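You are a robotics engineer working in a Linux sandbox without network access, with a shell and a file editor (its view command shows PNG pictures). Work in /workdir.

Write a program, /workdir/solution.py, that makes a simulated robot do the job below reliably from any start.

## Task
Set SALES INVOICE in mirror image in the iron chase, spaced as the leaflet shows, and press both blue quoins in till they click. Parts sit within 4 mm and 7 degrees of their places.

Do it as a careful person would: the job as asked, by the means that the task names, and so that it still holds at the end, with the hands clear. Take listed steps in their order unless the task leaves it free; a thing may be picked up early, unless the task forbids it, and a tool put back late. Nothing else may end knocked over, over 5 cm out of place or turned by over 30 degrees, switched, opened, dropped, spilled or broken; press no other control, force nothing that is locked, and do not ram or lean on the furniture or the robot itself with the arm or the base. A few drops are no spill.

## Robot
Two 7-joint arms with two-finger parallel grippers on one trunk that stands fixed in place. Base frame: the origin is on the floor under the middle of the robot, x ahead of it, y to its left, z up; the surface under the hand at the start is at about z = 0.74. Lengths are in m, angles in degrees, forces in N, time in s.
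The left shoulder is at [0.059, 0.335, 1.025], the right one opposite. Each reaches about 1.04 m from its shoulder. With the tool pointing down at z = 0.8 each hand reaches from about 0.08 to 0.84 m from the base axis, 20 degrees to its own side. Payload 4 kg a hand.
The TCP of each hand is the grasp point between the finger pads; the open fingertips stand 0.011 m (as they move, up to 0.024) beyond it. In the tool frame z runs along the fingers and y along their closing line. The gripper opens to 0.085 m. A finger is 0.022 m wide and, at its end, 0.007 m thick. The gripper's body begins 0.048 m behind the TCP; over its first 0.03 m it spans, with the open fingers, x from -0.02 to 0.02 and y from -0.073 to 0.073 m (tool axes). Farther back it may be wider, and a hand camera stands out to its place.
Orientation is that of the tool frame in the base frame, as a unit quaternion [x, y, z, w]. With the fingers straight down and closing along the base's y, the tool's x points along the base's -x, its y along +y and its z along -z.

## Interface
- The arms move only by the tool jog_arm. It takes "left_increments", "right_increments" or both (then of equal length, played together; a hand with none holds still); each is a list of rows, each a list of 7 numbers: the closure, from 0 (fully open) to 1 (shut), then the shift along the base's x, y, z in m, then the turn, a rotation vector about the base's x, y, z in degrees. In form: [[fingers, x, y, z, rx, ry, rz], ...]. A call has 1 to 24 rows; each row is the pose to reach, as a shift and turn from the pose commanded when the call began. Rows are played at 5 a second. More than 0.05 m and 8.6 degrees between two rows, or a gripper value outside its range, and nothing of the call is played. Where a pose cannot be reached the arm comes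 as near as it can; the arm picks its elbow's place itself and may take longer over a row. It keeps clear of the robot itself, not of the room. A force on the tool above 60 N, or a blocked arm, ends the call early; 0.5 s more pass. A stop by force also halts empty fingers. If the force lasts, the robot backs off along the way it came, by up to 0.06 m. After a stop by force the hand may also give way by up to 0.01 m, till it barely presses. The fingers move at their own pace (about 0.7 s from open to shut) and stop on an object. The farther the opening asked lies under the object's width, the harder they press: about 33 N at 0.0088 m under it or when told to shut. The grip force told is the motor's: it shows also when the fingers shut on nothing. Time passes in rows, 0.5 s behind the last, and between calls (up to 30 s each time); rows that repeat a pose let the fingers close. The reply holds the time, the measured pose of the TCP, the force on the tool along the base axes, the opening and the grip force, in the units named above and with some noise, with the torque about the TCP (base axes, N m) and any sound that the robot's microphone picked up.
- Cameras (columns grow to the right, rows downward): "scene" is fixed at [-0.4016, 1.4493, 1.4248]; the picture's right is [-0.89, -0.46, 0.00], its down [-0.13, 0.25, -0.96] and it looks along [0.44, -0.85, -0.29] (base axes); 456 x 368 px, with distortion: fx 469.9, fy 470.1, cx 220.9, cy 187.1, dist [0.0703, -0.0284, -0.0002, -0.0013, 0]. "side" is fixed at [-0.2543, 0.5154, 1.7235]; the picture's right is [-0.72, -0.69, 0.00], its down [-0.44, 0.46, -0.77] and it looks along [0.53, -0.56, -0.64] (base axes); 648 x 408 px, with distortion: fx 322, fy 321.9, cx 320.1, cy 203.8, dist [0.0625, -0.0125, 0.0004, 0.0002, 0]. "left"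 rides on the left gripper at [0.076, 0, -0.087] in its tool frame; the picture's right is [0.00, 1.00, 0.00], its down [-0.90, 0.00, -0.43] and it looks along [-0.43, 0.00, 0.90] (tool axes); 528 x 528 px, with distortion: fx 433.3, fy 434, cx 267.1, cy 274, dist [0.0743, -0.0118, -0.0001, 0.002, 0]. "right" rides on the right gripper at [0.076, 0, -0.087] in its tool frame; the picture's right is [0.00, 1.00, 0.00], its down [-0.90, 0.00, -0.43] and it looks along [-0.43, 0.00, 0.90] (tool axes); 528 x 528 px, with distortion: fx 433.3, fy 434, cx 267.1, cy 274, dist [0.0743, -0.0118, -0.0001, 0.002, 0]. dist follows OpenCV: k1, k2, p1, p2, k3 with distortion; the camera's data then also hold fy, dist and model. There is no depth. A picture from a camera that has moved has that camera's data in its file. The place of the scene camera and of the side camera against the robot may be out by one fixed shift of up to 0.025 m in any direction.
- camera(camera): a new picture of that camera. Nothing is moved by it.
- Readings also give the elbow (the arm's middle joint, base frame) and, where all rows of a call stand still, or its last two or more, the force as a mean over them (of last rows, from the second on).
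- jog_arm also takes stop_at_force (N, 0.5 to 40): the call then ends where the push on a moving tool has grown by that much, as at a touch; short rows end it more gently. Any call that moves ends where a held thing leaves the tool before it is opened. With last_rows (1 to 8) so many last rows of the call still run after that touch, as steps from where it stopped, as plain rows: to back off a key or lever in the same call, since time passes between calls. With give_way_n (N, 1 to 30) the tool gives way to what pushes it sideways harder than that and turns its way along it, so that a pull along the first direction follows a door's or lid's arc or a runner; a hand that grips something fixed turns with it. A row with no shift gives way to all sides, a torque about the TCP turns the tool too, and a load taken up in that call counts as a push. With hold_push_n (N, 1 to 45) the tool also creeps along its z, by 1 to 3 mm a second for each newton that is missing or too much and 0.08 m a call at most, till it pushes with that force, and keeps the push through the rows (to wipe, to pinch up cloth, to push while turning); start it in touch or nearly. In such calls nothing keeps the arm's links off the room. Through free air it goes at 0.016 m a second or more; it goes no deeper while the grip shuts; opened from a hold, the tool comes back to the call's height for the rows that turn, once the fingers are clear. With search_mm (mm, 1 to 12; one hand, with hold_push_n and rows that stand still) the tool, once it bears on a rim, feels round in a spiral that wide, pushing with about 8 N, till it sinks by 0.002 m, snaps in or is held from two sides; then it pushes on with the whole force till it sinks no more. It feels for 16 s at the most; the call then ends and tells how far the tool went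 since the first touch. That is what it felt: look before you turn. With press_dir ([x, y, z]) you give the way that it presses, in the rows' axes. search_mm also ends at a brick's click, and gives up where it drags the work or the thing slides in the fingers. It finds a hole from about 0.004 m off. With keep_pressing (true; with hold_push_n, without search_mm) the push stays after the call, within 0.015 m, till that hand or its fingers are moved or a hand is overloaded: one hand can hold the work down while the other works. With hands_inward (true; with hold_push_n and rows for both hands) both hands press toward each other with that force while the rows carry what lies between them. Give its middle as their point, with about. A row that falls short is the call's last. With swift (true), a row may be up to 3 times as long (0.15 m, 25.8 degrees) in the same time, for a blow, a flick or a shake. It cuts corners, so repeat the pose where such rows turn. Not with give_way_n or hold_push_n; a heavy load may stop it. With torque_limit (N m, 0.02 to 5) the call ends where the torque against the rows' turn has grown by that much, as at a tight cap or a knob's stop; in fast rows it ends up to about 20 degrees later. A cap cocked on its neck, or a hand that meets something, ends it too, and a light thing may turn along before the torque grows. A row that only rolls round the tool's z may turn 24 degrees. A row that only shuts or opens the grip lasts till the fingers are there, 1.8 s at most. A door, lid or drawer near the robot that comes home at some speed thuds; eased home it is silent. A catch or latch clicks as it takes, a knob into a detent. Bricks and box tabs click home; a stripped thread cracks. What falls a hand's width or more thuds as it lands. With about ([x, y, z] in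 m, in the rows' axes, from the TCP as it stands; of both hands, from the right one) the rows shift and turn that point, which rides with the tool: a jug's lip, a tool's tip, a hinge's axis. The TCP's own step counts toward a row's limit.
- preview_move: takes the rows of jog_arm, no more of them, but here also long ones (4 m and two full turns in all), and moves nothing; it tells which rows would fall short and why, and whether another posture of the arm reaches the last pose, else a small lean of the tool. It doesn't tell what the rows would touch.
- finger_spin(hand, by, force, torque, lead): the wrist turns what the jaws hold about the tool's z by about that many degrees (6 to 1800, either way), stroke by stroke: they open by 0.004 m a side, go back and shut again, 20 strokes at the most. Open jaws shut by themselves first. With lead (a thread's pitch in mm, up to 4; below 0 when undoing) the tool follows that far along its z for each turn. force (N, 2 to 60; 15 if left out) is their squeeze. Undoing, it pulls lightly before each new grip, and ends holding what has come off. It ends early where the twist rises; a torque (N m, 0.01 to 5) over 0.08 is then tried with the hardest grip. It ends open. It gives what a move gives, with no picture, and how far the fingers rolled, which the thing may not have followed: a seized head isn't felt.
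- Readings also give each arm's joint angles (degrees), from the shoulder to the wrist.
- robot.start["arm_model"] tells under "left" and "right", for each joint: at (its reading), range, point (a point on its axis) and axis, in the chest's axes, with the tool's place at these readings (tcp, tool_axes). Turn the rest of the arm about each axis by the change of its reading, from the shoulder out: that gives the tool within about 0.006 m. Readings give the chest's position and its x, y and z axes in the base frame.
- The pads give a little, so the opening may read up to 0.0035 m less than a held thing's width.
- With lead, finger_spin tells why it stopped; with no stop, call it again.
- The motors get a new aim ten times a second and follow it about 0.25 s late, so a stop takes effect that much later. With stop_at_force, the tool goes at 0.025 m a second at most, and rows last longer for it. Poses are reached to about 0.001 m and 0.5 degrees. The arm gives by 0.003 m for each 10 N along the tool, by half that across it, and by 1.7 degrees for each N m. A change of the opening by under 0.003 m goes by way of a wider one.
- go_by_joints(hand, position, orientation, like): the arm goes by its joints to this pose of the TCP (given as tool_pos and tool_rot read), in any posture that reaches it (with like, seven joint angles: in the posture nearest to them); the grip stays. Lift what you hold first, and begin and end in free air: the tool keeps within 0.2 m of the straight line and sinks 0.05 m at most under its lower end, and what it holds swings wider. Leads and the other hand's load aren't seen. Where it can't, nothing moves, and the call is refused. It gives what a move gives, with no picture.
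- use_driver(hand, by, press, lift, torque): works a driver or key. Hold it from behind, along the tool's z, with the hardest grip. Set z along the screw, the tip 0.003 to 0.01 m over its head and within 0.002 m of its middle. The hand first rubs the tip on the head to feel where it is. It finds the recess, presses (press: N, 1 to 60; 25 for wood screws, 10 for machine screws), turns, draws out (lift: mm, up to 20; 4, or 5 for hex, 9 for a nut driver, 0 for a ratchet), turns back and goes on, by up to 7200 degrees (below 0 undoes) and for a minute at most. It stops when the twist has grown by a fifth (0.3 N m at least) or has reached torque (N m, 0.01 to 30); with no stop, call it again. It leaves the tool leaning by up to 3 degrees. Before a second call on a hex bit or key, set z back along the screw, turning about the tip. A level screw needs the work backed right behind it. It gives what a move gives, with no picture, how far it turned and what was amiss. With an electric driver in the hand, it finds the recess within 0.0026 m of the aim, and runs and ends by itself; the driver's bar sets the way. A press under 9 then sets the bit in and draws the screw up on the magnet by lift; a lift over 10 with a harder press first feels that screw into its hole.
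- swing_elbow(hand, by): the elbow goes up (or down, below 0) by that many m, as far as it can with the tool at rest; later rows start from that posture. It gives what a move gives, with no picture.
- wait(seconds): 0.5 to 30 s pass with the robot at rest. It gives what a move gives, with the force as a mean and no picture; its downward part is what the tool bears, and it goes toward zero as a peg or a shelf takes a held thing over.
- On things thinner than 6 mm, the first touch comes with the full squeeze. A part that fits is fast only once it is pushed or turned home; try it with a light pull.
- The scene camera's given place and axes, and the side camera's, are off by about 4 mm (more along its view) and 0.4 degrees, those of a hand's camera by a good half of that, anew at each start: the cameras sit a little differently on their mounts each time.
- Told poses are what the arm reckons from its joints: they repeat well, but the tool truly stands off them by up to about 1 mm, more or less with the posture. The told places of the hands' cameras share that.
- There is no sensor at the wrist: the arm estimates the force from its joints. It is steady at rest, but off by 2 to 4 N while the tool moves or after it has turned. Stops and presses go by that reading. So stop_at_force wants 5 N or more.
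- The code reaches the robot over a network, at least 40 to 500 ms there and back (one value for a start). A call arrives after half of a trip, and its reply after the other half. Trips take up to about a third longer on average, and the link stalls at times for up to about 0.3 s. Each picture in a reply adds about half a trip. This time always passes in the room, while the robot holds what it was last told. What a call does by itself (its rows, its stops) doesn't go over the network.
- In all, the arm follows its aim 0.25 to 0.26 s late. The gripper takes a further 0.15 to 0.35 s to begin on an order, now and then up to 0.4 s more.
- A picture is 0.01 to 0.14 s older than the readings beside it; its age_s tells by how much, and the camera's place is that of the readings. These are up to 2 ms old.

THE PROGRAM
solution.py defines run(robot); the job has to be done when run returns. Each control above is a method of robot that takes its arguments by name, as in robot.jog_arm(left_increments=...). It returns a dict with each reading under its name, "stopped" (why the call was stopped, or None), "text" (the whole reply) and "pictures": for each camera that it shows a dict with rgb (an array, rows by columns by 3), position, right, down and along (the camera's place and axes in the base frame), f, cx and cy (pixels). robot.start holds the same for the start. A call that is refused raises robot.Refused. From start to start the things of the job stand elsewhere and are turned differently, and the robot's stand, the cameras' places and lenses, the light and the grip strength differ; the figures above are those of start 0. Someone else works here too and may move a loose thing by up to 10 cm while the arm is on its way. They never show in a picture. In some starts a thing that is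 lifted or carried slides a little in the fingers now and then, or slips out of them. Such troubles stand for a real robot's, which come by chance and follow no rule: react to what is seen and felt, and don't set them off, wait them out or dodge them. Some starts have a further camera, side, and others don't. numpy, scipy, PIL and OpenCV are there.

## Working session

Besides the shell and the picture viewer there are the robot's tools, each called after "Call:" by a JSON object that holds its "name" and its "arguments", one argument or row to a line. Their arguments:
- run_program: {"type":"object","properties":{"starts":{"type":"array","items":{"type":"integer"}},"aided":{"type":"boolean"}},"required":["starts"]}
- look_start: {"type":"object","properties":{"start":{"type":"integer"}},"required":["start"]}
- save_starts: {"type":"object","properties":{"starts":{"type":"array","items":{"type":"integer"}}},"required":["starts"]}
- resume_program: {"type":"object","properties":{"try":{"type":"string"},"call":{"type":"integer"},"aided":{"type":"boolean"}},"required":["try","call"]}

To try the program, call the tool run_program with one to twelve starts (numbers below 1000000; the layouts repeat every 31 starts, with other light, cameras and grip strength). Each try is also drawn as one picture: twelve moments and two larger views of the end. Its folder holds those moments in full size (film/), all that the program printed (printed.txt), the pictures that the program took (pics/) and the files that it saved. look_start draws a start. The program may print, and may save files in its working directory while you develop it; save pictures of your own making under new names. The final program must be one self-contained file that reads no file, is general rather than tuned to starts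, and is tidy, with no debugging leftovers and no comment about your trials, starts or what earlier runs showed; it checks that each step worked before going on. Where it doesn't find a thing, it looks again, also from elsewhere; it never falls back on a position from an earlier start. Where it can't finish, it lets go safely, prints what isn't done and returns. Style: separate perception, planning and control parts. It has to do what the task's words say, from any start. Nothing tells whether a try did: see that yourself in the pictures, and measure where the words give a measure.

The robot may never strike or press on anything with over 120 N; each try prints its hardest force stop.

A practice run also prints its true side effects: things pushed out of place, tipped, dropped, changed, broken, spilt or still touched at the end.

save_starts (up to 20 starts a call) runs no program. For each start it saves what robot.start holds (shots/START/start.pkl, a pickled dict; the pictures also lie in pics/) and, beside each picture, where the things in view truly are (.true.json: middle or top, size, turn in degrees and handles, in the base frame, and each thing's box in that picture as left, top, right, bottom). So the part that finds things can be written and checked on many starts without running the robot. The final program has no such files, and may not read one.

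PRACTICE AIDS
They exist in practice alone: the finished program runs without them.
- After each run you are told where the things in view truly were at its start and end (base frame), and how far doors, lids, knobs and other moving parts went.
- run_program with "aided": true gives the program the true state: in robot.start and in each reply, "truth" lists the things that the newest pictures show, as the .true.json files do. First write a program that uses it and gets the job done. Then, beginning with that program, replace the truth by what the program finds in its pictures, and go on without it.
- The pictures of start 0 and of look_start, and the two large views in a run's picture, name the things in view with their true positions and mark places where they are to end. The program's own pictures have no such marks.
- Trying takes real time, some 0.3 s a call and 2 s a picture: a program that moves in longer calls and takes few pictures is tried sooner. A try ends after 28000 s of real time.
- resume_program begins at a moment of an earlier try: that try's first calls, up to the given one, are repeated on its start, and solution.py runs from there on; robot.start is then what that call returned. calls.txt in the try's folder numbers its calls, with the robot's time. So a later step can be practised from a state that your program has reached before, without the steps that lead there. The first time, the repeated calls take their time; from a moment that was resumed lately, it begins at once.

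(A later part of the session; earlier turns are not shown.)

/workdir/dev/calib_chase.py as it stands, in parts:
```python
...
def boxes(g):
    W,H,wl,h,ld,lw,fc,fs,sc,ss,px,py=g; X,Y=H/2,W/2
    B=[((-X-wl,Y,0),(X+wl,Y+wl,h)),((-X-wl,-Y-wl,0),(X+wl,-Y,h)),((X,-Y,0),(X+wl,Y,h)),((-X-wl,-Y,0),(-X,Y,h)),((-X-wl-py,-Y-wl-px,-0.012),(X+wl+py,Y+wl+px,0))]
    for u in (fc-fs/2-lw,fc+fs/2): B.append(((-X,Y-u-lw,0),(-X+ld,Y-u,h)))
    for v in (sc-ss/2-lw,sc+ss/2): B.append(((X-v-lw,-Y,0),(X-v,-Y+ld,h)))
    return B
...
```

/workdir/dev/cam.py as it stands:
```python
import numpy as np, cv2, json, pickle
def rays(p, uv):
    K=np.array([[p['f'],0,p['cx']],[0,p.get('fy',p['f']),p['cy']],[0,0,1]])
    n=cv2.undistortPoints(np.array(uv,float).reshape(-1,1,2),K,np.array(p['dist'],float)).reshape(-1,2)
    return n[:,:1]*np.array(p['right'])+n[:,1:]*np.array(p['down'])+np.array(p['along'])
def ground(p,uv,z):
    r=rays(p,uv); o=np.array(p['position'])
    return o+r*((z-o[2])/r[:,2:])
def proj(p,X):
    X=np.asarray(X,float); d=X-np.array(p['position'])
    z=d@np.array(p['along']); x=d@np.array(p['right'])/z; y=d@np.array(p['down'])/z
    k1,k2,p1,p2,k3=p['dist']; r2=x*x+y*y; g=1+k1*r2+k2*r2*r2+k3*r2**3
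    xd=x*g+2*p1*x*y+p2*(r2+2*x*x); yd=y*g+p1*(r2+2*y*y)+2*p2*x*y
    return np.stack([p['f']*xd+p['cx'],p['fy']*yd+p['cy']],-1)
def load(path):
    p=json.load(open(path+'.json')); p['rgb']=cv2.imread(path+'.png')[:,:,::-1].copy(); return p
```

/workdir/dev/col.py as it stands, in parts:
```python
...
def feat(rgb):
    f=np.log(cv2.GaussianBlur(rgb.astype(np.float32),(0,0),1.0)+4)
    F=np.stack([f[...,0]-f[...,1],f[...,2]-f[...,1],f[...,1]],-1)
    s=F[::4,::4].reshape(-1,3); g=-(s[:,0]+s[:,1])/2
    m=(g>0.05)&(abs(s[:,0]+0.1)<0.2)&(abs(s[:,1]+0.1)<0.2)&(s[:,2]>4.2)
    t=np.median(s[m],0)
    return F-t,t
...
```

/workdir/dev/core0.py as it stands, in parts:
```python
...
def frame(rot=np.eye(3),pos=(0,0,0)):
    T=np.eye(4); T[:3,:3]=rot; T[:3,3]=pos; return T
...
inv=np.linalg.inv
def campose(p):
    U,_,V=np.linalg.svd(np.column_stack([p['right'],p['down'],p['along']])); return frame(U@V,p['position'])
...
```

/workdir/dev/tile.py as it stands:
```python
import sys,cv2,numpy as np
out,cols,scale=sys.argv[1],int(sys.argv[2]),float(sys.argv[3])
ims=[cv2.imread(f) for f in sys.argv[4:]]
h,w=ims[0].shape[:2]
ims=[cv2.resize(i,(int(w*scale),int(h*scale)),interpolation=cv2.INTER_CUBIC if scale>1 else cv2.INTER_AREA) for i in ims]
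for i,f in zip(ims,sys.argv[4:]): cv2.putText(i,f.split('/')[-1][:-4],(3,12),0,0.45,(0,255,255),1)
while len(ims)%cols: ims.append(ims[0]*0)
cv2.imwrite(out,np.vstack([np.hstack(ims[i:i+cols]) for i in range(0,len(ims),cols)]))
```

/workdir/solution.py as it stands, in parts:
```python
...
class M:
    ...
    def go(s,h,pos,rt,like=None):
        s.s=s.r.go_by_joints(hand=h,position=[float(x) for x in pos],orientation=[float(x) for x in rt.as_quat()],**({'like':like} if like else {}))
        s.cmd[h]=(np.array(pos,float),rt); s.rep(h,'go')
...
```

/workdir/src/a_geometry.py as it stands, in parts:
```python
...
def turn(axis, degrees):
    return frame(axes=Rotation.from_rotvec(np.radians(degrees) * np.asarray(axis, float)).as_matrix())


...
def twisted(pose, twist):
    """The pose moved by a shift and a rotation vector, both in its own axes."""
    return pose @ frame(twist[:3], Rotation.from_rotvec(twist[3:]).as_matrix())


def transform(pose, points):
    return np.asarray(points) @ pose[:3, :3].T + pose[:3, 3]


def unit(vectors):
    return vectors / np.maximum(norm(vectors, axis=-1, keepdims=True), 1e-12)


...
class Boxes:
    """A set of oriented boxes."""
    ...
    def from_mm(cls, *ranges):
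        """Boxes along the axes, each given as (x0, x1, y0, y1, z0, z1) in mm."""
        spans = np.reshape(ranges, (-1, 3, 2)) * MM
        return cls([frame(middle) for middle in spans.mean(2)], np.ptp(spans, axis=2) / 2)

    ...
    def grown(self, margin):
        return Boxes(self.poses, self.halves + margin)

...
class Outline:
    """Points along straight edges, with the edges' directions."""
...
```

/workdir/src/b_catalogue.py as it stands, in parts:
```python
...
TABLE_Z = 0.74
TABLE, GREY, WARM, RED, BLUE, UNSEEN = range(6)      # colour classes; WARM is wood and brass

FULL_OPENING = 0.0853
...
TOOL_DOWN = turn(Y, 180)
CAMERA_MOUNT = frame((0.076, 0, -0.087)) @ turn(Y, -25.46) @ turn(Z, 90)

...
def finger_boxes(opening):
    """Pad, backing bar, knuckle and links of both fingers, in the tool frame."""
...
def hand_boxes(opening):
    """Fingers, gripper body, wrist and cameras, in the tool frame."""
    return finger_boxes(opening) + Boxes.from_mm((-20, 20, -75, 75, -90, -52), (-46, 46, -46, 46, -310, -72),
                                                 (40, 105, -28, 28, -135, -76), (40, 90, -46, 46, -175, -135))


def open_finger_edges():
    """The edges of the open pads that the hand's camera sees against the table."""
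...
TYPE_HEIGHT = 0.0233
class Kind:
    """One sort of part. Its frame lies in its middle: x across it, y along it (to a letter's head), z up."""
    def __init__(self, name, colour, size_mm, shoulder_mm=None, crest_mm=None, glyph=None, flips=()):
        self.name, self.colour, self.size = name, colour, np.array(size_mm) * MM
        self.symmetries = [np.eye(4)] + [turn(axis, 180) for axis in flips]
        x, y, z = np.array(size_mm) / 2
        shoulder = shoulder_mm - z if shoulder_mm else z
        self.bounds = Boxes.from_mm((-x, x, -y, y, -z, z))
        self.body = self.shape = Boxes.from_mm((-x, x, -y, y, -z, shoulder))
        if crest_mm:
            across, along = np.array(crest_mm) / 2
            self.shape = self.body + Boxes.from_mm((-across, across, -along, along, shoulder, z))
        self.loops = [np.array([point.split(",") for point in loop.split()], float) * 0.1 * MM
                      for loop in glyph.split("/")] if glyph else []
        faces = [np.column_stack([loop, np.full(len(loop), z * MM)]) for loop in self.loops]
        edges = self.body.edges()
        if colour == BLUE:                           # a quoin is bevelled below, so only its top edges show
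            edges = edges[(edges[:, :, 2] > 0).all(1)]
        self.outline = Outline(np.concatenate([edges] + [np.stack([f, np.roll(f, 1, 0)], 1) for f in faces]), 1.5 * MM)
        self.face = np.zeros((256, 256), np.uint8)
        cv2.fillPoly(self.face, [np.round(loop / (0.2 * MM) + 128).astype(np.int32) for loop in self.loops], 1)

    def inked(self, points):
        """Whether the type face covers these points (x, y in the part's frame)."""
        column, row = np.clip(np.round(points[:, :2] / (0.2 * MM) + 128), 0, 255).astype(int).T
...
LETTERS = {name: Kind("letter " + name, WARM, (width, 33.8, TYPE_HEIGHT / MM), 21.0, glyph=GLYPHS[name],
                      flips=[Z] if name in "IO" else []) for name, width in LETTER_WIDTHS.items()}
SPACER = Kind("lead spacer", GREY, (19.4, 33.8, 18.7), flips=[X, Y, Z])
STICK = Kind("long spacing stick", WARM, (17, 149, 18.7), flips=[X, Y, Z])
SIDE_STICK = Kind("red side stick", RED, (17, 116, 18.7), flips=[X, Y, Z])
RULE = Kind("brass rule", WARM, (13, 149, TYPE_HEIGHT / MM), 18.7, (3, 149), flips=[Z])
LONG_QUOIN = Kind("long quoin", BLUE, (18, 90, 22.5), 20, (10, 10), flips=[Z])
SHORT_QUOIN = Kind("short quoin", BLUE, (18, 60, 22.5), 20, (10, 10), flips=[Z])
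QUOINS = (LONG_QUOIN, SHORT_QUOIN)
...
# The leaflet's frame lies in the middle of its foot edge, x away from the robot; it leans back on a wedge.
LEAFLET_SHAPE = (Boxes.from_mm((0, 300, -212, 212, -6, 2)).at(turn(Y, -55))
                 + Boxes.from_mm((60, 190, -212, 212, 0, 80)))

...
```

View /workdir/view/a.png

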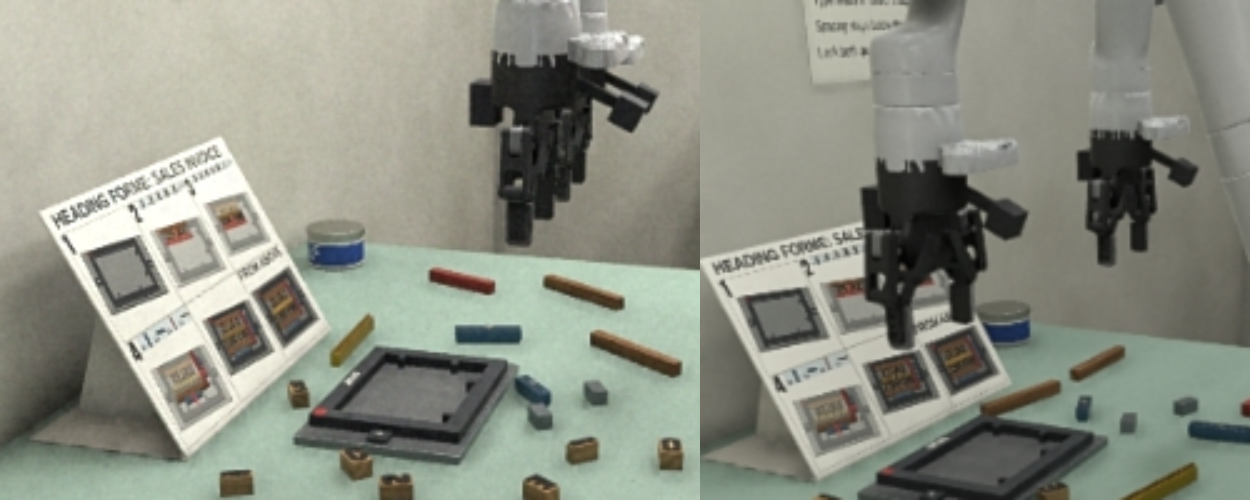

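```bash
cd /workdir && python dev/tile.py view/a.png 4 0.85 $(ls runs/006_start10/pics/*.png | grep -v 000_ | head -12)
```

```text
(no output)
```

View /workdir/view/a.png

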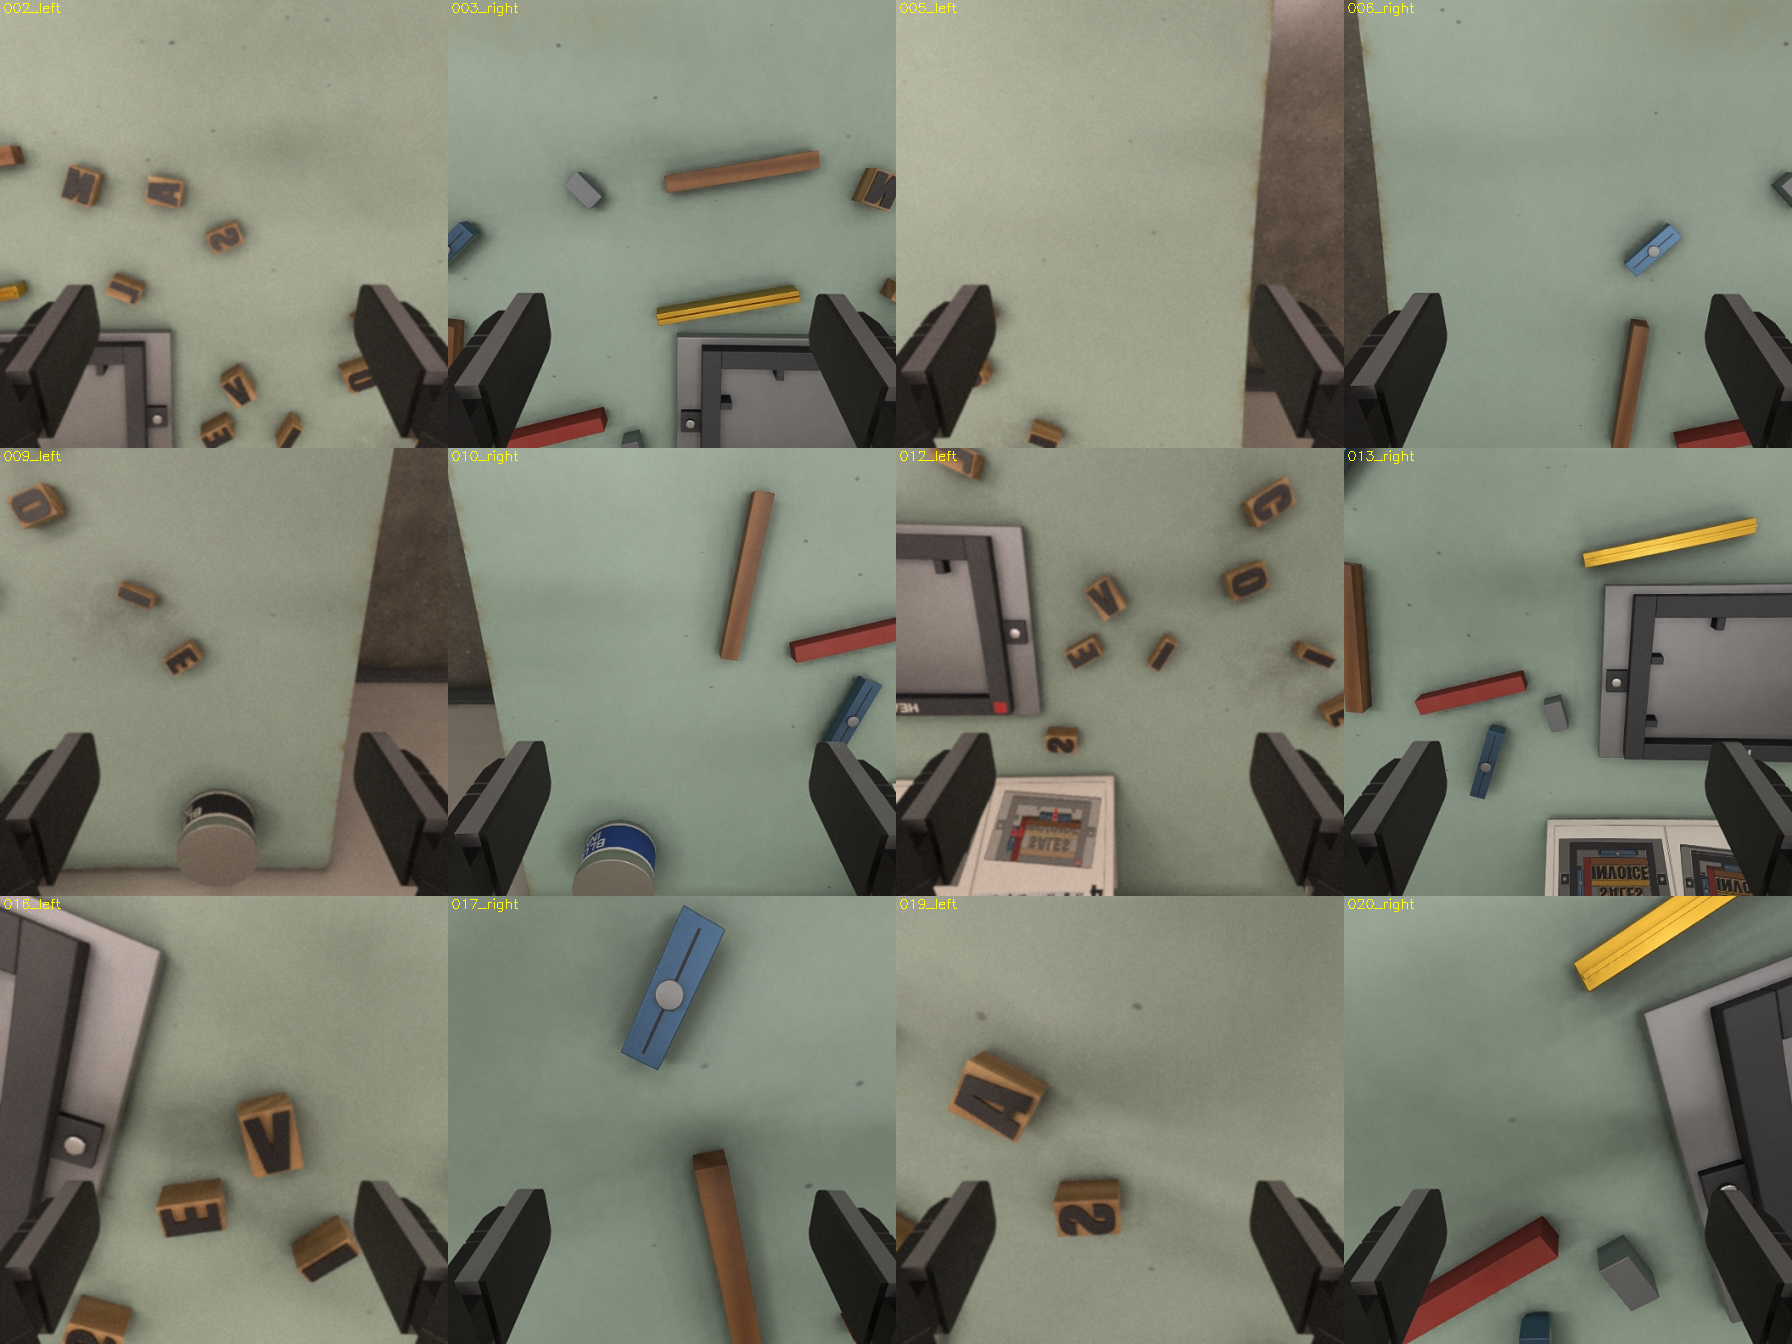

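```bash
cd /workdir && cat > dev/t0.py <<'EOF'
import sys; sys.path.insert(0,'dev')
from core0 import *
from col import feat
def tool(r,h): return frame(Rotation.from_quat(r[h+'_tool_rot']).as_matrix(),r[h+'_tool_pos'])
for h in('left','right'):
    M=[]
    for s in range(20):
        d=pickle.load(open(f'shots/{s}/start.pkl','rb')); m=inv(tool(d,h))@campose(d['pictures'][h]); M.append(np.r_[m[:3,3]*1e3,Rotation.from_matrix(m[:3,:3]).as_euler('zyx',degrees=True),d[h+'_opening']*1e3])
    print(h,np.mean(M,0).round(2),np.std(M,0).round(2))
for s in (1,10):
  for tag,h,p,st,tr in pickle.load(open(f'runs/006_start{s}/pics.pkl','rb')):
    if h=='left': m=inv(tool(st,h))@campose(p); print(s,tag,(m[:3,3]*1e3).round(1),Rotation.from_matrix(m[:3,:3]).as_euler('zyx',degrees=True).round(2))
ims=[]
for s,i in ((10,7),(10,11),(10,8),(7,7),(3,9),(2,7),(4,1),(12,9)):
    p=pickle.load(open(f'runs/006_start{s}/pics.pkl','rb'))[i][2]; F,t=feat(p['rgb']); d=F[...,:2]-0.1
    hue=np.degrees(np.arctan2(-d[...,1],d[...,0])); sat=np.linalg.norm(d,axis=-1)
    pal=np.array([(0,90,0),(255,0,0),(255,0,255),(0,0,255),(0,80,160),(0,150,255),(0,255,255),(0,255,0),(0,90,0)],'uint8')
    im=pal[np.digitize(hue,[-180,-100,-30,20,55,68,90,105])]; im[sat<0.07]=128; im[(sat>=0.07)&(sat<0.16)&(hue<105)]=200
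    im[(hue>105)&(sat>=.07)&(F[...,2]<-0.45)]=0
    ims.append(cv2.resize(im,None,fx=.8,fy=.8,interpolation=0))
cv2.imwrite('view/a.png',np.vstack([np.hstack(ims[:4]),np.hstack(ims[4:])]))
EOF
python dev/t0.py
```

```text
left [ 75.82  -0.14 -86.47  90.01 -25.47   0.    85.2 ] [0.43 0.44 0.15 0.07 0.05 0.06 0.08]
right [ 7.567e+01  3.000e-02 -8.815e+01  9.001e+01 -2.546e+01 -1.000e-02
  8.520e+01] [0.28 0.23 0.22 0.07 0.06 0.07 0.08]
1 survey [ 76.8   0.8 -86.1] [ 9.005e+01 -2.559e+01  6.000e-02]
1 survey [ 75.8  -1.1 -86.4] [ 89.96 -25.46  -0.2 ]
1 survey [ 75.7   0.2 -86.5] [ 8.997e+01 -2.572e+01 -7.000e-02]
1 survey [ 76.   -0.1 -86.6] [ 90.13 -25.47   0.14]
1 close [ 76.2  -0.  -86.4] [ 9.019e+01 -2.553e+01  9.000e-02]
1 close [ 76.   -0.1 -86.6] [ 9.004e+01 -2.554e+01  2.000e-02]
1 close [ 75.8  -0.1 -86.6] [ 9.004e+01 -2.543e+01  3.000e-02]
10 survey [ 75.7  -0.5 -86.5] [ 8.998e+01 -2.560e+01  6.000e-02]
10 survey [ 75.8  -0.7 -86.4] [ 9.006e+01 -2.555e+01 -7.000e-02]
10 survey [ 75.8  -0.4 -86.1] [ 9.007e+01 -2.553e+01 -7.000e-02]
10 survey [ 75.5  -0.2 -86.7] [ 8.995e+01 -2.548e+01  5.000e-02]
10 close [ 76.3   0.  -86.4] [ 90.06 -25.56  -0.  ]
10 close [ 75.8  -0.1 -86.5] [ 8.998e+01 -2.549e+01 -4.000e-02]
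10 close [ 76.2  -1.1 -86.7] [ 89.96 -25.57  -0.12]
```

View /workdir/view/a.png

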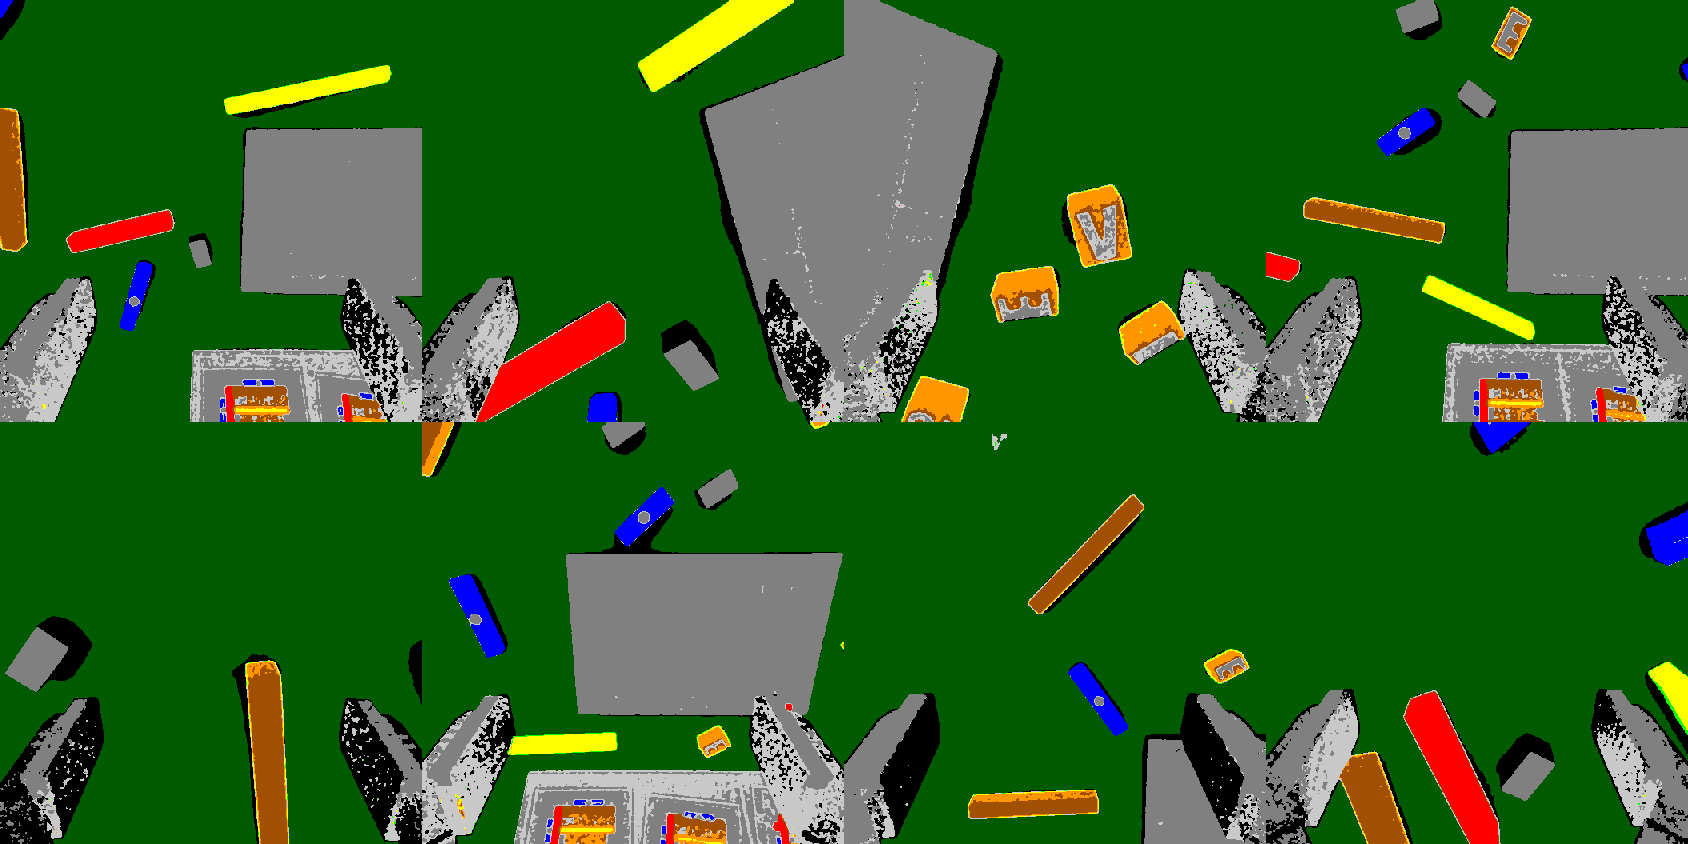

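```bash
cd /workdir && python - <<'EOF'
import re
p='src/b_catalogue.py'; s=open(p).read()
s=s.replace("TABLE, GREY, WARM, RED, BLUE, UNSEEN = range(6)      # colour classes; WARM is wood and brass","UNSEEN, TABLE, SHADE, GREY, WOOD, BRASS, RED, BLUE = range(8)      # colour classes")
s=s.replace('Kind("brass rule", WARM','Kind("brass rule", BRASS').replace('WARM','WOOD')
s=s.replace("turn(Y, -55)","turn(Y, -61)").replace("Boxes.from_mm((60, 190, -212, 212, 0, 80))","Boxes.from_mm((0, 170, -212, 212, 0, 8), (70, 170, -120, 120, 0, 125))")
s=s.replace("""(40, 105, -28, 28, -135, -76), (40, 90, -46, 46, -175, -135))""","""(40, 105, -28, 28, -135, -76), (40, 90, -46, 46, -175, -135),
                                                 (-62, -40, -20, 20, -115, -80))""")
s=s.replace("frame((0.076, 0, -0.087))","frame((0.0758, 0, -0.0873))")
open(p,'w').write(s)
EOF
cat > src/c_perception.py <<'EOF'
# ======================================================================================================
# Perception
# ======================================================================================================

def log_chroma(rgb):
    """Log ratios of red and of blue to green: they hardly change with shade."""
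    logs = np.log(cv2.GaussianBlur(rgb.astype(np.float32), (0, 0), 1.0) + 4)
    return logs[..., ::2] - logs[..., 1:2]


class Camera:
    """A hand's camera: the tint it gives to grey, and how it truly sits on the tool.

    Both are found from a few pictures of the table with the fingers wide open.
    """

    def __init__(self, pictures):
        chroma = np.concatenate([log_chroma(p["rgb"])[::4, ::4].reshape(-1, 2) for p in pictures])
        table = np.median(chroma[chroma.sum(1) < np.percentile(chroma.sum(1), 20) + 0.08], axis=0)
        self.grey, self.mount = table + 0.1, CAMERA_MOUNT
        blend = View(dict(pictures[0], rgb=np.mean([p["rgb"] for p in pictures], axis=0)), self, FULL_OPENING)
        fingers, _ = fit_edges([blend], Outline(open_finger_edges(), MM), blend.tool, (5, 5, 5, 0, 0, 0), masked=False)
        self.mount = inv(fingers) @ blend.pose


class View:
    """An undistorted picture of a hand's camera, with a colour class for each pixel."""

    def __init__(self, picture, camera, opening):
        axes = Rotation.from_matrix(np.column_stack([picture[axis] for axis in ("right", "down", "along")]))
        self.tool = frame(picture["position"], axes.as_matrix()) @ inv(CAMERA_MOUNT)
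        self.pose = self.tool @ camera.mount
        self.origin = self.pose[:3, 3]
        lens = np.array([[picture["f"], 0, picture["cx"]], [0, picture.get("fy", picture["f"]), picture["cy"]], Z])
        self.matrix = lens @ inv(self.pose)[:3]
        self.size = picture["rgb"].shape[1::-1]
        maps = cv2.initUndistortRectifyMap(lens, np.array(picture.get("dist", [0] * 5), float), None, lens,
                                           self.size, cv2.CV_32FC1)
        self.rgb = cv2.remap(picture["rgb"].astype(np.float32), *maps, cv2.INTER_LINEAR, None, cv2.BORDER_REPLICATE)
        inside = cv2.remap(np.ones(self.size[::-1], np.uint8), *maps, cv2.INTER_NEAREST) > 0
        self.clear = (inside & ~self.covered(finger_boxes(opening).grown(MM).at(self.tool))).astype(np.uint8)
        self.labels, self.saturation = self._classify(log_chroma(self.rgb) - camera.grey)
        shading = np.log(cv2.GaussianBlur(self.rgb, (0, 0), 0.9) + 30)
        self.gradients = cv2.Sobel(shading, -1, 1, 0) / 8, cv2.Sobel(shading, -1, 0, 1) / 8

    def _classify(self, chroma):
        hue, saturation = np.degrees(np.arctan2(-chroma[..., 1], chroma[..., 0])), norm(chroma, axis=2)
        labels = np.array([BLUE, RED, WOOD, BRASS, TABLE], np.uint8)[np.digitize(hue, (-70, 20, 69, 100))]
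        labels[(labels == BRASS) & (saturation < 0.35)] = WOOD
        labels[(labels == BLUE) & (hue < -165)] = TABLE
        labels[saturation < np.where(labels == TABLE, 0.07, 0.16)] = GREY
        green = cv2.blur(self.rgb[..., 1], (3, 3))
        labels[(labels == TABLE) & (green < 0.75 * np.percentile(green, 70))] = SHADE
        return labels * self.clear, saturation

    def project(self, points):
        pixels = points @ self.matrix[:, :3].T + self.matrix[:, 3]
        return np.where(pixels[..., 2:] > 0.01, pixels[..., :2] / np.maximum(pixels[..., 2:], 0.01), -1e4)

    def rays(self, pixels):
        return np.column_stack([pixels, np.ones(len(pixels))]) @ inv(self.matrix[:, :3]).T

    @staticmethod
    def sample(image, pixels):
        pixels = pixels.astype(np.float32)
        smooth = cv2.INTER_NEAREST if image.dtype == np.uint8 else cv2.INTER_LINEAR
        values = cv2.remap(image, pixels.reshape(len(pixels), -1, 2), None, smooth)
        return values.reshape(pixels.shape[:-1] + image.shape[2:])

    def covered(self, boxes):
        """Mask of the pixels that show these boxes."""
        columns, rows = np.meshgrid(*(np.linspace(1, side - 2, side // 3) for side in self.size))
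        hits = np.isfinite(boxes.hit(self.origin, self.rays(np.column_stack([columns.ravel(), rows.ravel()]))))
        return cv2.resize(hits.reshape(rows.shape).astype(np.float32), self.size) > 0.25

    def shows(self, points, blockers, masked=True):
        """Which of the points are in the picture, hidden neither by the blockers nor by the fingers."""
        in_sight = self.sample(self.clear if masked else np.ones_like(self.clear), self.project(points)) > 0
        return in_sight & (blockers.grown(-0.2 * MM).hit(self.origin, points - self.origin) > 1)

    def edge_profiles(self, outline, pose, blockers, offsets, masked):
        """For each visible outline point: the edge strength at these pixel offsets across its edge,
        and the offset that each component of a twist of the pose would give it."""
        seen = self.shows(transform(pose, outline.points), blockers, masked)
        if not seen.any():
            return np.zeros((0, len(offsets))), np.zeros((0, 6))
        points = outline.points[seen]
        pixels = self.project(transform(pose, points))
        along = unit(self.project(transform(pose, points + MM * outline.tangents[seen])) - pixels)
        across = along[:, ::-1] * (1, -1)
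        slopes = np.column_stack([((self.project(transform(twisted(pose, step), points)) - pixels) * across).sum(1)
                                  for step in 1e-4 * np.eye(6)]) / 1e-4
        line = pixels[:, None] + across[:, None] * offsets[:, None]
        change = sum(self.sample(gradient, line + step * along[:, None]) * across[:, None, axis, None].astype("f")
                     for step in (-1.5, 0, 1.5) for axis, gradient in enumerate(self.gradients)) / 3
        return np.sqrt(norm(change, axis=2)) * (self.sample(self.clear, line) if masked else 1), slopes


def fit_edges(views, outline, pose, leeway, shape=Boxes(), others=Boxes(), masked=True):
    """Move the pose, within the leeway (mm along and degrees about its own axes), till the outline lies on
    edges of the pictures. Returns the pose and the share of the visible outline that has an edge under it."""
    leeway = np.concatenate([np.multiply(leeway[:3], MM), np.radians(leeway[3:])])
    generator, moved, step = np.random.default_rng(0), np.zeros(6), 0.5

    def profiles_within(pixels):
        offsets = step * np.arange(-int(pixels / step), int(pixels / step) + 1)
        found = [view.edge_profiles(outline, pose, shape.at(pose) + others, offsets, masked) for view in views]
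        return tuple(np.concatenate(arrays) for arrays in zip(*found))

    for span, count in ((1.0, 3000), (0.15, 400)):
        slopes = profiles_within(0)[1]
        if len(slopes) < 8:
            return pose, 0.0
        profiles, slopes = profiles_within(min(70, 3 + span * (abs(slopes) @ leeway).max()))
        middle, rows = profiles.shape[1] // 2, np.arange(len(profiles))
        twists = generator.uniform(-span, span, (count, 6)) * leeway
        twists[:count // 4] /= 4
        for _ in range(7):
            part, whole = np.modf(np.clip(twists @ slopes.T / step + middle, 0, 2 * middle - 0.01))
            whole = whole.astype(int)
            scores = ((1 - part) * profiles[rows, whole] + part * profiles[rows, whole + 1]).mean(1)
            scores *= 1 - 0.03 * (((moved + twists) / (leeway + 1e-9)) ** 2).sum(1)
            best = twists[np.argsort(-scores)[:12]]
            base, a, b = best[generator.integers(len(best), size=(3, 150))]
            twists = np.concatenate([best, base + generator.uniform(0, 0.8, (150, 1)) * (a - b)
                                     + generator.normal(0, 0.02 * span, (150, 6)) * leeway])
        pose, moved = twisted(pose, best[0]), moved + best[0]
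    profiles = profiles_within(3)[0]
    on_edge = (profiles[:, 3:-3].max(1) >= 0.97 * profiles.max(1)) & (profiles[:, 6] > 0.14)
    return pose, on_edge.sum() / max(len(on_edge), 1)


@dataclass(eq=False)
class Part:
    kind: Kind
    pose: np.ndarray

    @property
    def shape(self):
        return self.kind.shape.at(self.pose)


def colour_match(view, part, others=Boxes()):
    """Share of the part's top that shows the colours it should; None if too little of it is in sight."""
    top = np.stack(np.meshgrid(*(np.linspace(-0.42, 0.42, 21) * side for side in part.kind.size[:2]),
                               part.kind.size[2] / 2), axis=-1).reshape(-1, 3)
    inked = part.kind.inked(top)
    top[~inked, 2] = part.kind.body.corners()[..., 2].max()
    points = transform(part.pose, top)
    seen = view.shows(points, others)
    if seen.mean() < 0.2:
        return None
    return np.mean((view.sample(view.labels, view.project(points)) == np.where(inked, GREY, part.kind.colour))[seen])


def stencil(length, width, rim):
    """Template, in cells, that rewards a filled rectangle with an empty rim."""
    inside = np.pad(np.ones((round(width), round(length)), np.float32), rim)
    return inside / inside.sum() - 0.3 * (1 - inside) / (1 - inside).sum()


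def best_matches(image, templates, yaws, method=cv2.TM_CCORR):
    """For each template its best score in the square image, with its middle (column, row) and its yaw."""
    best, middle = [(-np.inf, None, None)] * len(templates), (len(image) - 1) / 2
    for yaw in yaws:
        back = cv2.getRotationMatrix2D((middle, middle), -float(yaw), 1)
        turned = cv2.warpAffine(image, back, image.shape, flags=cv2.INTER_LINEAR | cv2.WARP_INVERSE_MAP)
        for index, template in enumerate(templates):
            _, score, _, corner = cv2.minMaxLoc(cv2.matchTemplate(turned, template, method))
            if score > best[index][0]:
                best[index] = score, back @ (*(corner + (np.array(template.shape[::-1]) - 1) / 2), 1), yaw
    return best


class Chart:
    """The table seen from above in cells of 1 mm: the colour class of what stands there, and how inky it is."""
    CORNER, SIZE = np.array([0.16, -0.84]), (1000, 1600)

    def __init__(self):
        self.cover = np.zeros(self.SIZE[::-1], np.uint8)
        self.ink = np.zeros(self.SIZE[::-1], np.float32)

    def _from_above(self, view, image, height):
        cells = np.array([[MM, 0, self.CORNER[0]], [0, MM, self.CORNER[1]], [0, 0, TABLE_Z + height], Z])
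        smooth = cv2.INTER_NEAREST if image.dtype == np.uint8 else cv2.INTER_LINEAR
        return cv2.warpPerspective(image, view.matrix @ cells, self.SIZE, flags=smooth | cv2.WARP_INVERSE_MAP)

    def draw(self, views, fixtures):
        """Enter what the views show, each cell from the one that sees it best. Returns the cells seen."""
        best = np.zeros_like(self.ink)
        for view in views:
            columns, rows = np.meshgrid(*map(np.arange, view.size))
            steepness = -unit(view.rays(np.column_stack([columns.ravel(), rows.ravel()])))[:, 2].reshape(rows.shape)
            labels = view.labels * ((steepness > 0.4) & ~view.covered(fixtures.grown(1.5 * MM)))
            margin = cv2.distanceTransform(np.pad(view.clear, 1), cv2.DIST_L2, 3)[1:-1, 1:-1]
            top, foot = (self._from_above(view, labels, height) for height in (0.018, 0.002))
            worth = self._from_above(view, (steepness * np.minimum(margin, 60)).astype("f"), 0.018)
            better = (worth > best) & (top != UNSEEN)
            ink = np.clip((0.42 - view.saturation) / 0.25, 0, 1) * cv2.erode(np.uint8(labels >= GREY), np.ones((3, 3)))
            self.cover[better] = np.where((foot == TABLE) | (top == SHADE), TABLE, top)[better]
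            self.ink[better] = self._from_above(view, ink.astype("f"), TYPE_HEIGHT)[better]
            best[better] = worth[better]
        return best > 0

    def cell(self, point):
        return (point[..., :2] - self.CORNER) / MM

    def pose(self, cell, yaw, height):
        return frame((*(self.CORNER + np.asarray(cell) * MM), TABLE_Z + height)) @ turn(Z, yaw)

    def footprint(self, boxes):
        mask = np.zeros_like(self.cover)
        for corners in boxes.corners():
            cv2.fillConvexPoly(mask, cv2.convexHull(np.round(self.cell(corners)).astype(np.int32)), 1)
        return mask > 0

    def find_fixture(self, template, allowed, yaws):
        """Score, cell and yaw of the best place for a template, in 4 mm cells, of something big."""
        image = np.float32((self.cover >= GREY) & allowed) - np.float32(self.cover == TABLE)
        image = cv2.resize(np.pad(image, ((0, 0), (0, len(image) - image.shape[1]))), None, fx=0.25, fy=0.25,
                           interpolation=cv2.INTER_AREA)
        score, cell, yaw = best_matches(image, [template], yaws)[0]
        return score, 4 * cell + 1.5, yaw

    def blobs(self, mask):
        """Cells (column, row) of each patch of the mask that is big enough to be a part."""
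        solid = cv2.morphologyEx(np.uint8(mask), cv2.MORPH_OPEN, cv2.getStructuringElement(cv2.MORPH_ELLIPSE, (7, 7)))
        _, numbers, stats, _ = cv2.connectedComponentsWithStats(solid)
        return [np.argwhere(numbers[y:y + h, x:x + w].T == number) + (x, y)
                for number, (x, y, w, h, area) in enumerate(stats) if number and area > 150]

    def identify(self, cells):
        """The part that explains most of a blob, or None."""
        middle, radius = cv2.minEnclosingCircle(cells)
        half = int(max(radius, 18) + 10)
        corner = np.round(middle).astype(int) - half
        colours = self.cover[cells[:, 1], cells[:, 0]]
        blob = np.zeros((2 * half, 2 * half), np.uint8)
        blob[tuple((cells - corner).T[::-1])] = colours
        for kind in (STICK, SIDE_STICK, RULE, LONG_QUOIN, SHORT_QUOIN, SPACER):
            width, length = kind.size[:2] / MM
            if np.sum(colours == kind.colour) > 0.6 * width * length and 2 * radius > length - 8:
                image = np.float32(blob == kind.colour)
                if kind in QUOINS:
                    image = cv2.morphologyEx(image, cv2.MORPH_CLOSE, np.ones((15, 15)))
                score, cell, yaw = best_matches(image, [stencil(width, length, 3)], range(0, 180, 3))[0]
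                if score > 0.68:
                    return Part(kind, self.pose(corner + cell, yaw, kind.size[2] / 2))
        if np.sum(colours == WOOD) < 40 or radius > 60:
            return None
        ink = cv2.getRectSubPix(self.ink, blob.shape, tuple(corner + half - 0.5)) * cv2.dilate(np.uint8(blob > 0), None)
        matches = best_matches(ink, [kind.template for kind in LETTERS.values()], range(0, 360, 5))
        (score, cell, yaw), kind = max(zip(matches, LETTERS.values()), key=lambda match: match[0][0])
        self.debug = [round(m[0] / norm(ink), 2) for m in matches]  # DEV
        return Part(kind, self.pose(corner + cell, yaw, TYPE_HEIGHT / 2)) if score > 0.8 * norm(ink) > 5 else None


EOF
python - <<'EOF'
p='/workdir/src/b_catalogue.py'; s=open(p).read()
s=s.replace("""for loop in self.loops], 1)
""","""for loop in self.loops], 1)
        template = cv2.GaussianBlur(np.float32(self.face), (0, 0), 4)[43:214:5, 53:204:5]
        self.template = template / max(norm(template), 1)
""")
open(p,'w').write(s)
EOF
cat > dev/build.py <<'EOF'
"""build.py [final] : joins src/*.py into solution.py; lines ending in '# DEV' and dev/hooks.py only in dev builds"""
import glob,sys,re
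def source(dev=True,hooks=False):
    s=''.join(open(f).read() for f in sorted(glob.glob('/workdir/src/*.py')))
    if not dev: s=''.join(l for l in s.splitlines(True) if not l.rstrip().endswith('# DEV'))
    if hooks: s+='\n\n'+open('/workdir/dev/hooks.py').read()
    return s.rstrip()+'\n'
if __name__=='__main__':
    final='final' in sys.argv
    s=source(not final,not final); compile(s,'solution.py','exec'); open('/workdir/solution.py','w').write(s); print(len(s.splitlines()),'lines')
EOF
cat > dev/lib.py <<'EOF'
import sys,pickle,time; sys.path.insert(0,'/workdir/dev')
import build
open('/workdir/dev/sol.py','w').write(build.source())
sys.dont_write_bytecode=True
from sol import *
import sol
np.set_printoptions(suppress=True,linewidth=200)
PAL=np.array([(0,0,0),(0,110,0),(0,60,0),(150,150,150),(0,110,210),(0,255,255),(0,0,255),(255,60,0)],'uint8')
def yaw_of(p): return np.degrees(np.arctan2(p[1,0],p[0,0]))
def err(a,b):
    d=inv(a)@b; return np.r_[d[:3,3]/MM,np.degrees(Rotation.from_matrix(d[:3,:3]).as_rotvec())]
def draw(view,items,scale=2,blockers=None):
    im=cv2.resize(np.clip(view.rgb[...,::-1],0,255).astype('uint8'),None,fx=scale,fy=scale,interpolation=cv2.INTER_CUBIC)
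    for outline,pose,shape,col in items:
        P=transform(pose,outline.points); ok=view.shows(P,shape.at(pose)+(blockers or Boxes()),False)
        for u,v in (view.project(P[ok])+0.5)*scale-0.5: cv2.circle(im,(int(round(u)),int(round(v))),1,col,-1)
    c,_=cv2.findContours(cv2.resize(view.clear,None,fx=scale,fy=scale,interpolation=0),cv2.RETR_LIST,cv2.CHAIN_APPROX_NONE); cv2.drawContours(im,c,-1,(255,0,255),1)
    return im
def sheet(ims,cols,path='/workdir/view/a.png'):
    ims=list(ims)
    while len(ims)%cols: ims.append(ims[0]*0)
    cv2.imwrite(path,np.vstack([np.hstack(ims[i:i+cols]) for i in range(0,len(ims),cols)]))
EOF
cat > dev/t1.py <<'EOF'
from lib import *
ims=[]
for s in (1,2,3,4,7,9,10,12):
    P=pickle.load(open(f'runs/006_start{s}/pics.pkl','rb')); t=time.time()
    cams={h:Camera([p[2] for p in P if p[1]==h and p[0]=='survey']) for h in('left','right')}; t1=time.time()
    V=[View(p[2],cams[p[1]],FULL_OPENING) for p in P if p[0]=='survey']; t2=time.time()
    c=Chart(); c.draw(V,Boxes()); t3=time.time()
    print(s,[((k.mount-CAMERA_MOUNT)[:3,3]/MM).round(1) for k in cams.values()],np.diff([t,t1,t2,t3]).round(2))
    ims.append(cv2.resize(PAL[c.cover].swapaxes(0,1)[::-1,::-1],None,fx=.37,fy=.37,interpolation=cv2.INTER_AREA))
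ims.append(cv2.resize(draw(V[7],[],1),ims[0].shape[1::-1]))
sheet(ims,3)
print(P[0][-1][0])
EOF
python dev/t1.py
```

```text
1 [array([-0.5, -0.1, -0. ]), array([0. , 1.9, 6. ])] [0.14 0.24 0.41]
2 [array([ 1.8, -0.3, -2.4]), array([ 2.1,  1.8, -2.4])] [0.14 0.27 0.33]
3 [array([ 1.1, -1. , -3.1]), array([ 2.5, -2.2, -1.2])] [0.12 0.19 0.31]
4 [array([-0.4,  0.5, -0.9]), array([-0.3, -0.6,  0.2])] [0.12 0.17 0.3 ]
7 [array([-3.2,  0.8,  3.6]), array([ 1.8, -0.3,  0.4])] [0.12 0.18 0.41]
9 [array([-0.3,  1.4,  0.7]), array([2.6, 0.2, 2.4])] [0.12 0.18 0.47]
10 [array([-0.7,  0.1, -0.5]), array([ 0.7, -1.5,  2.2])] [0.13 0.19 0.34]
12 [array([ 0.1, -1.1,  2.8]), array([ 0.9,  1.7, -4. ])] [0.13 0.2  0.43]
{'name': 'letter s block', 'centre': [0.579, 0.177, 0.752], 'size': [0.022, 0.034, 0.023], 'yaw': 23.0, 'tilt': 0, 'foot_top_z': [0.74, 0.763]}
```

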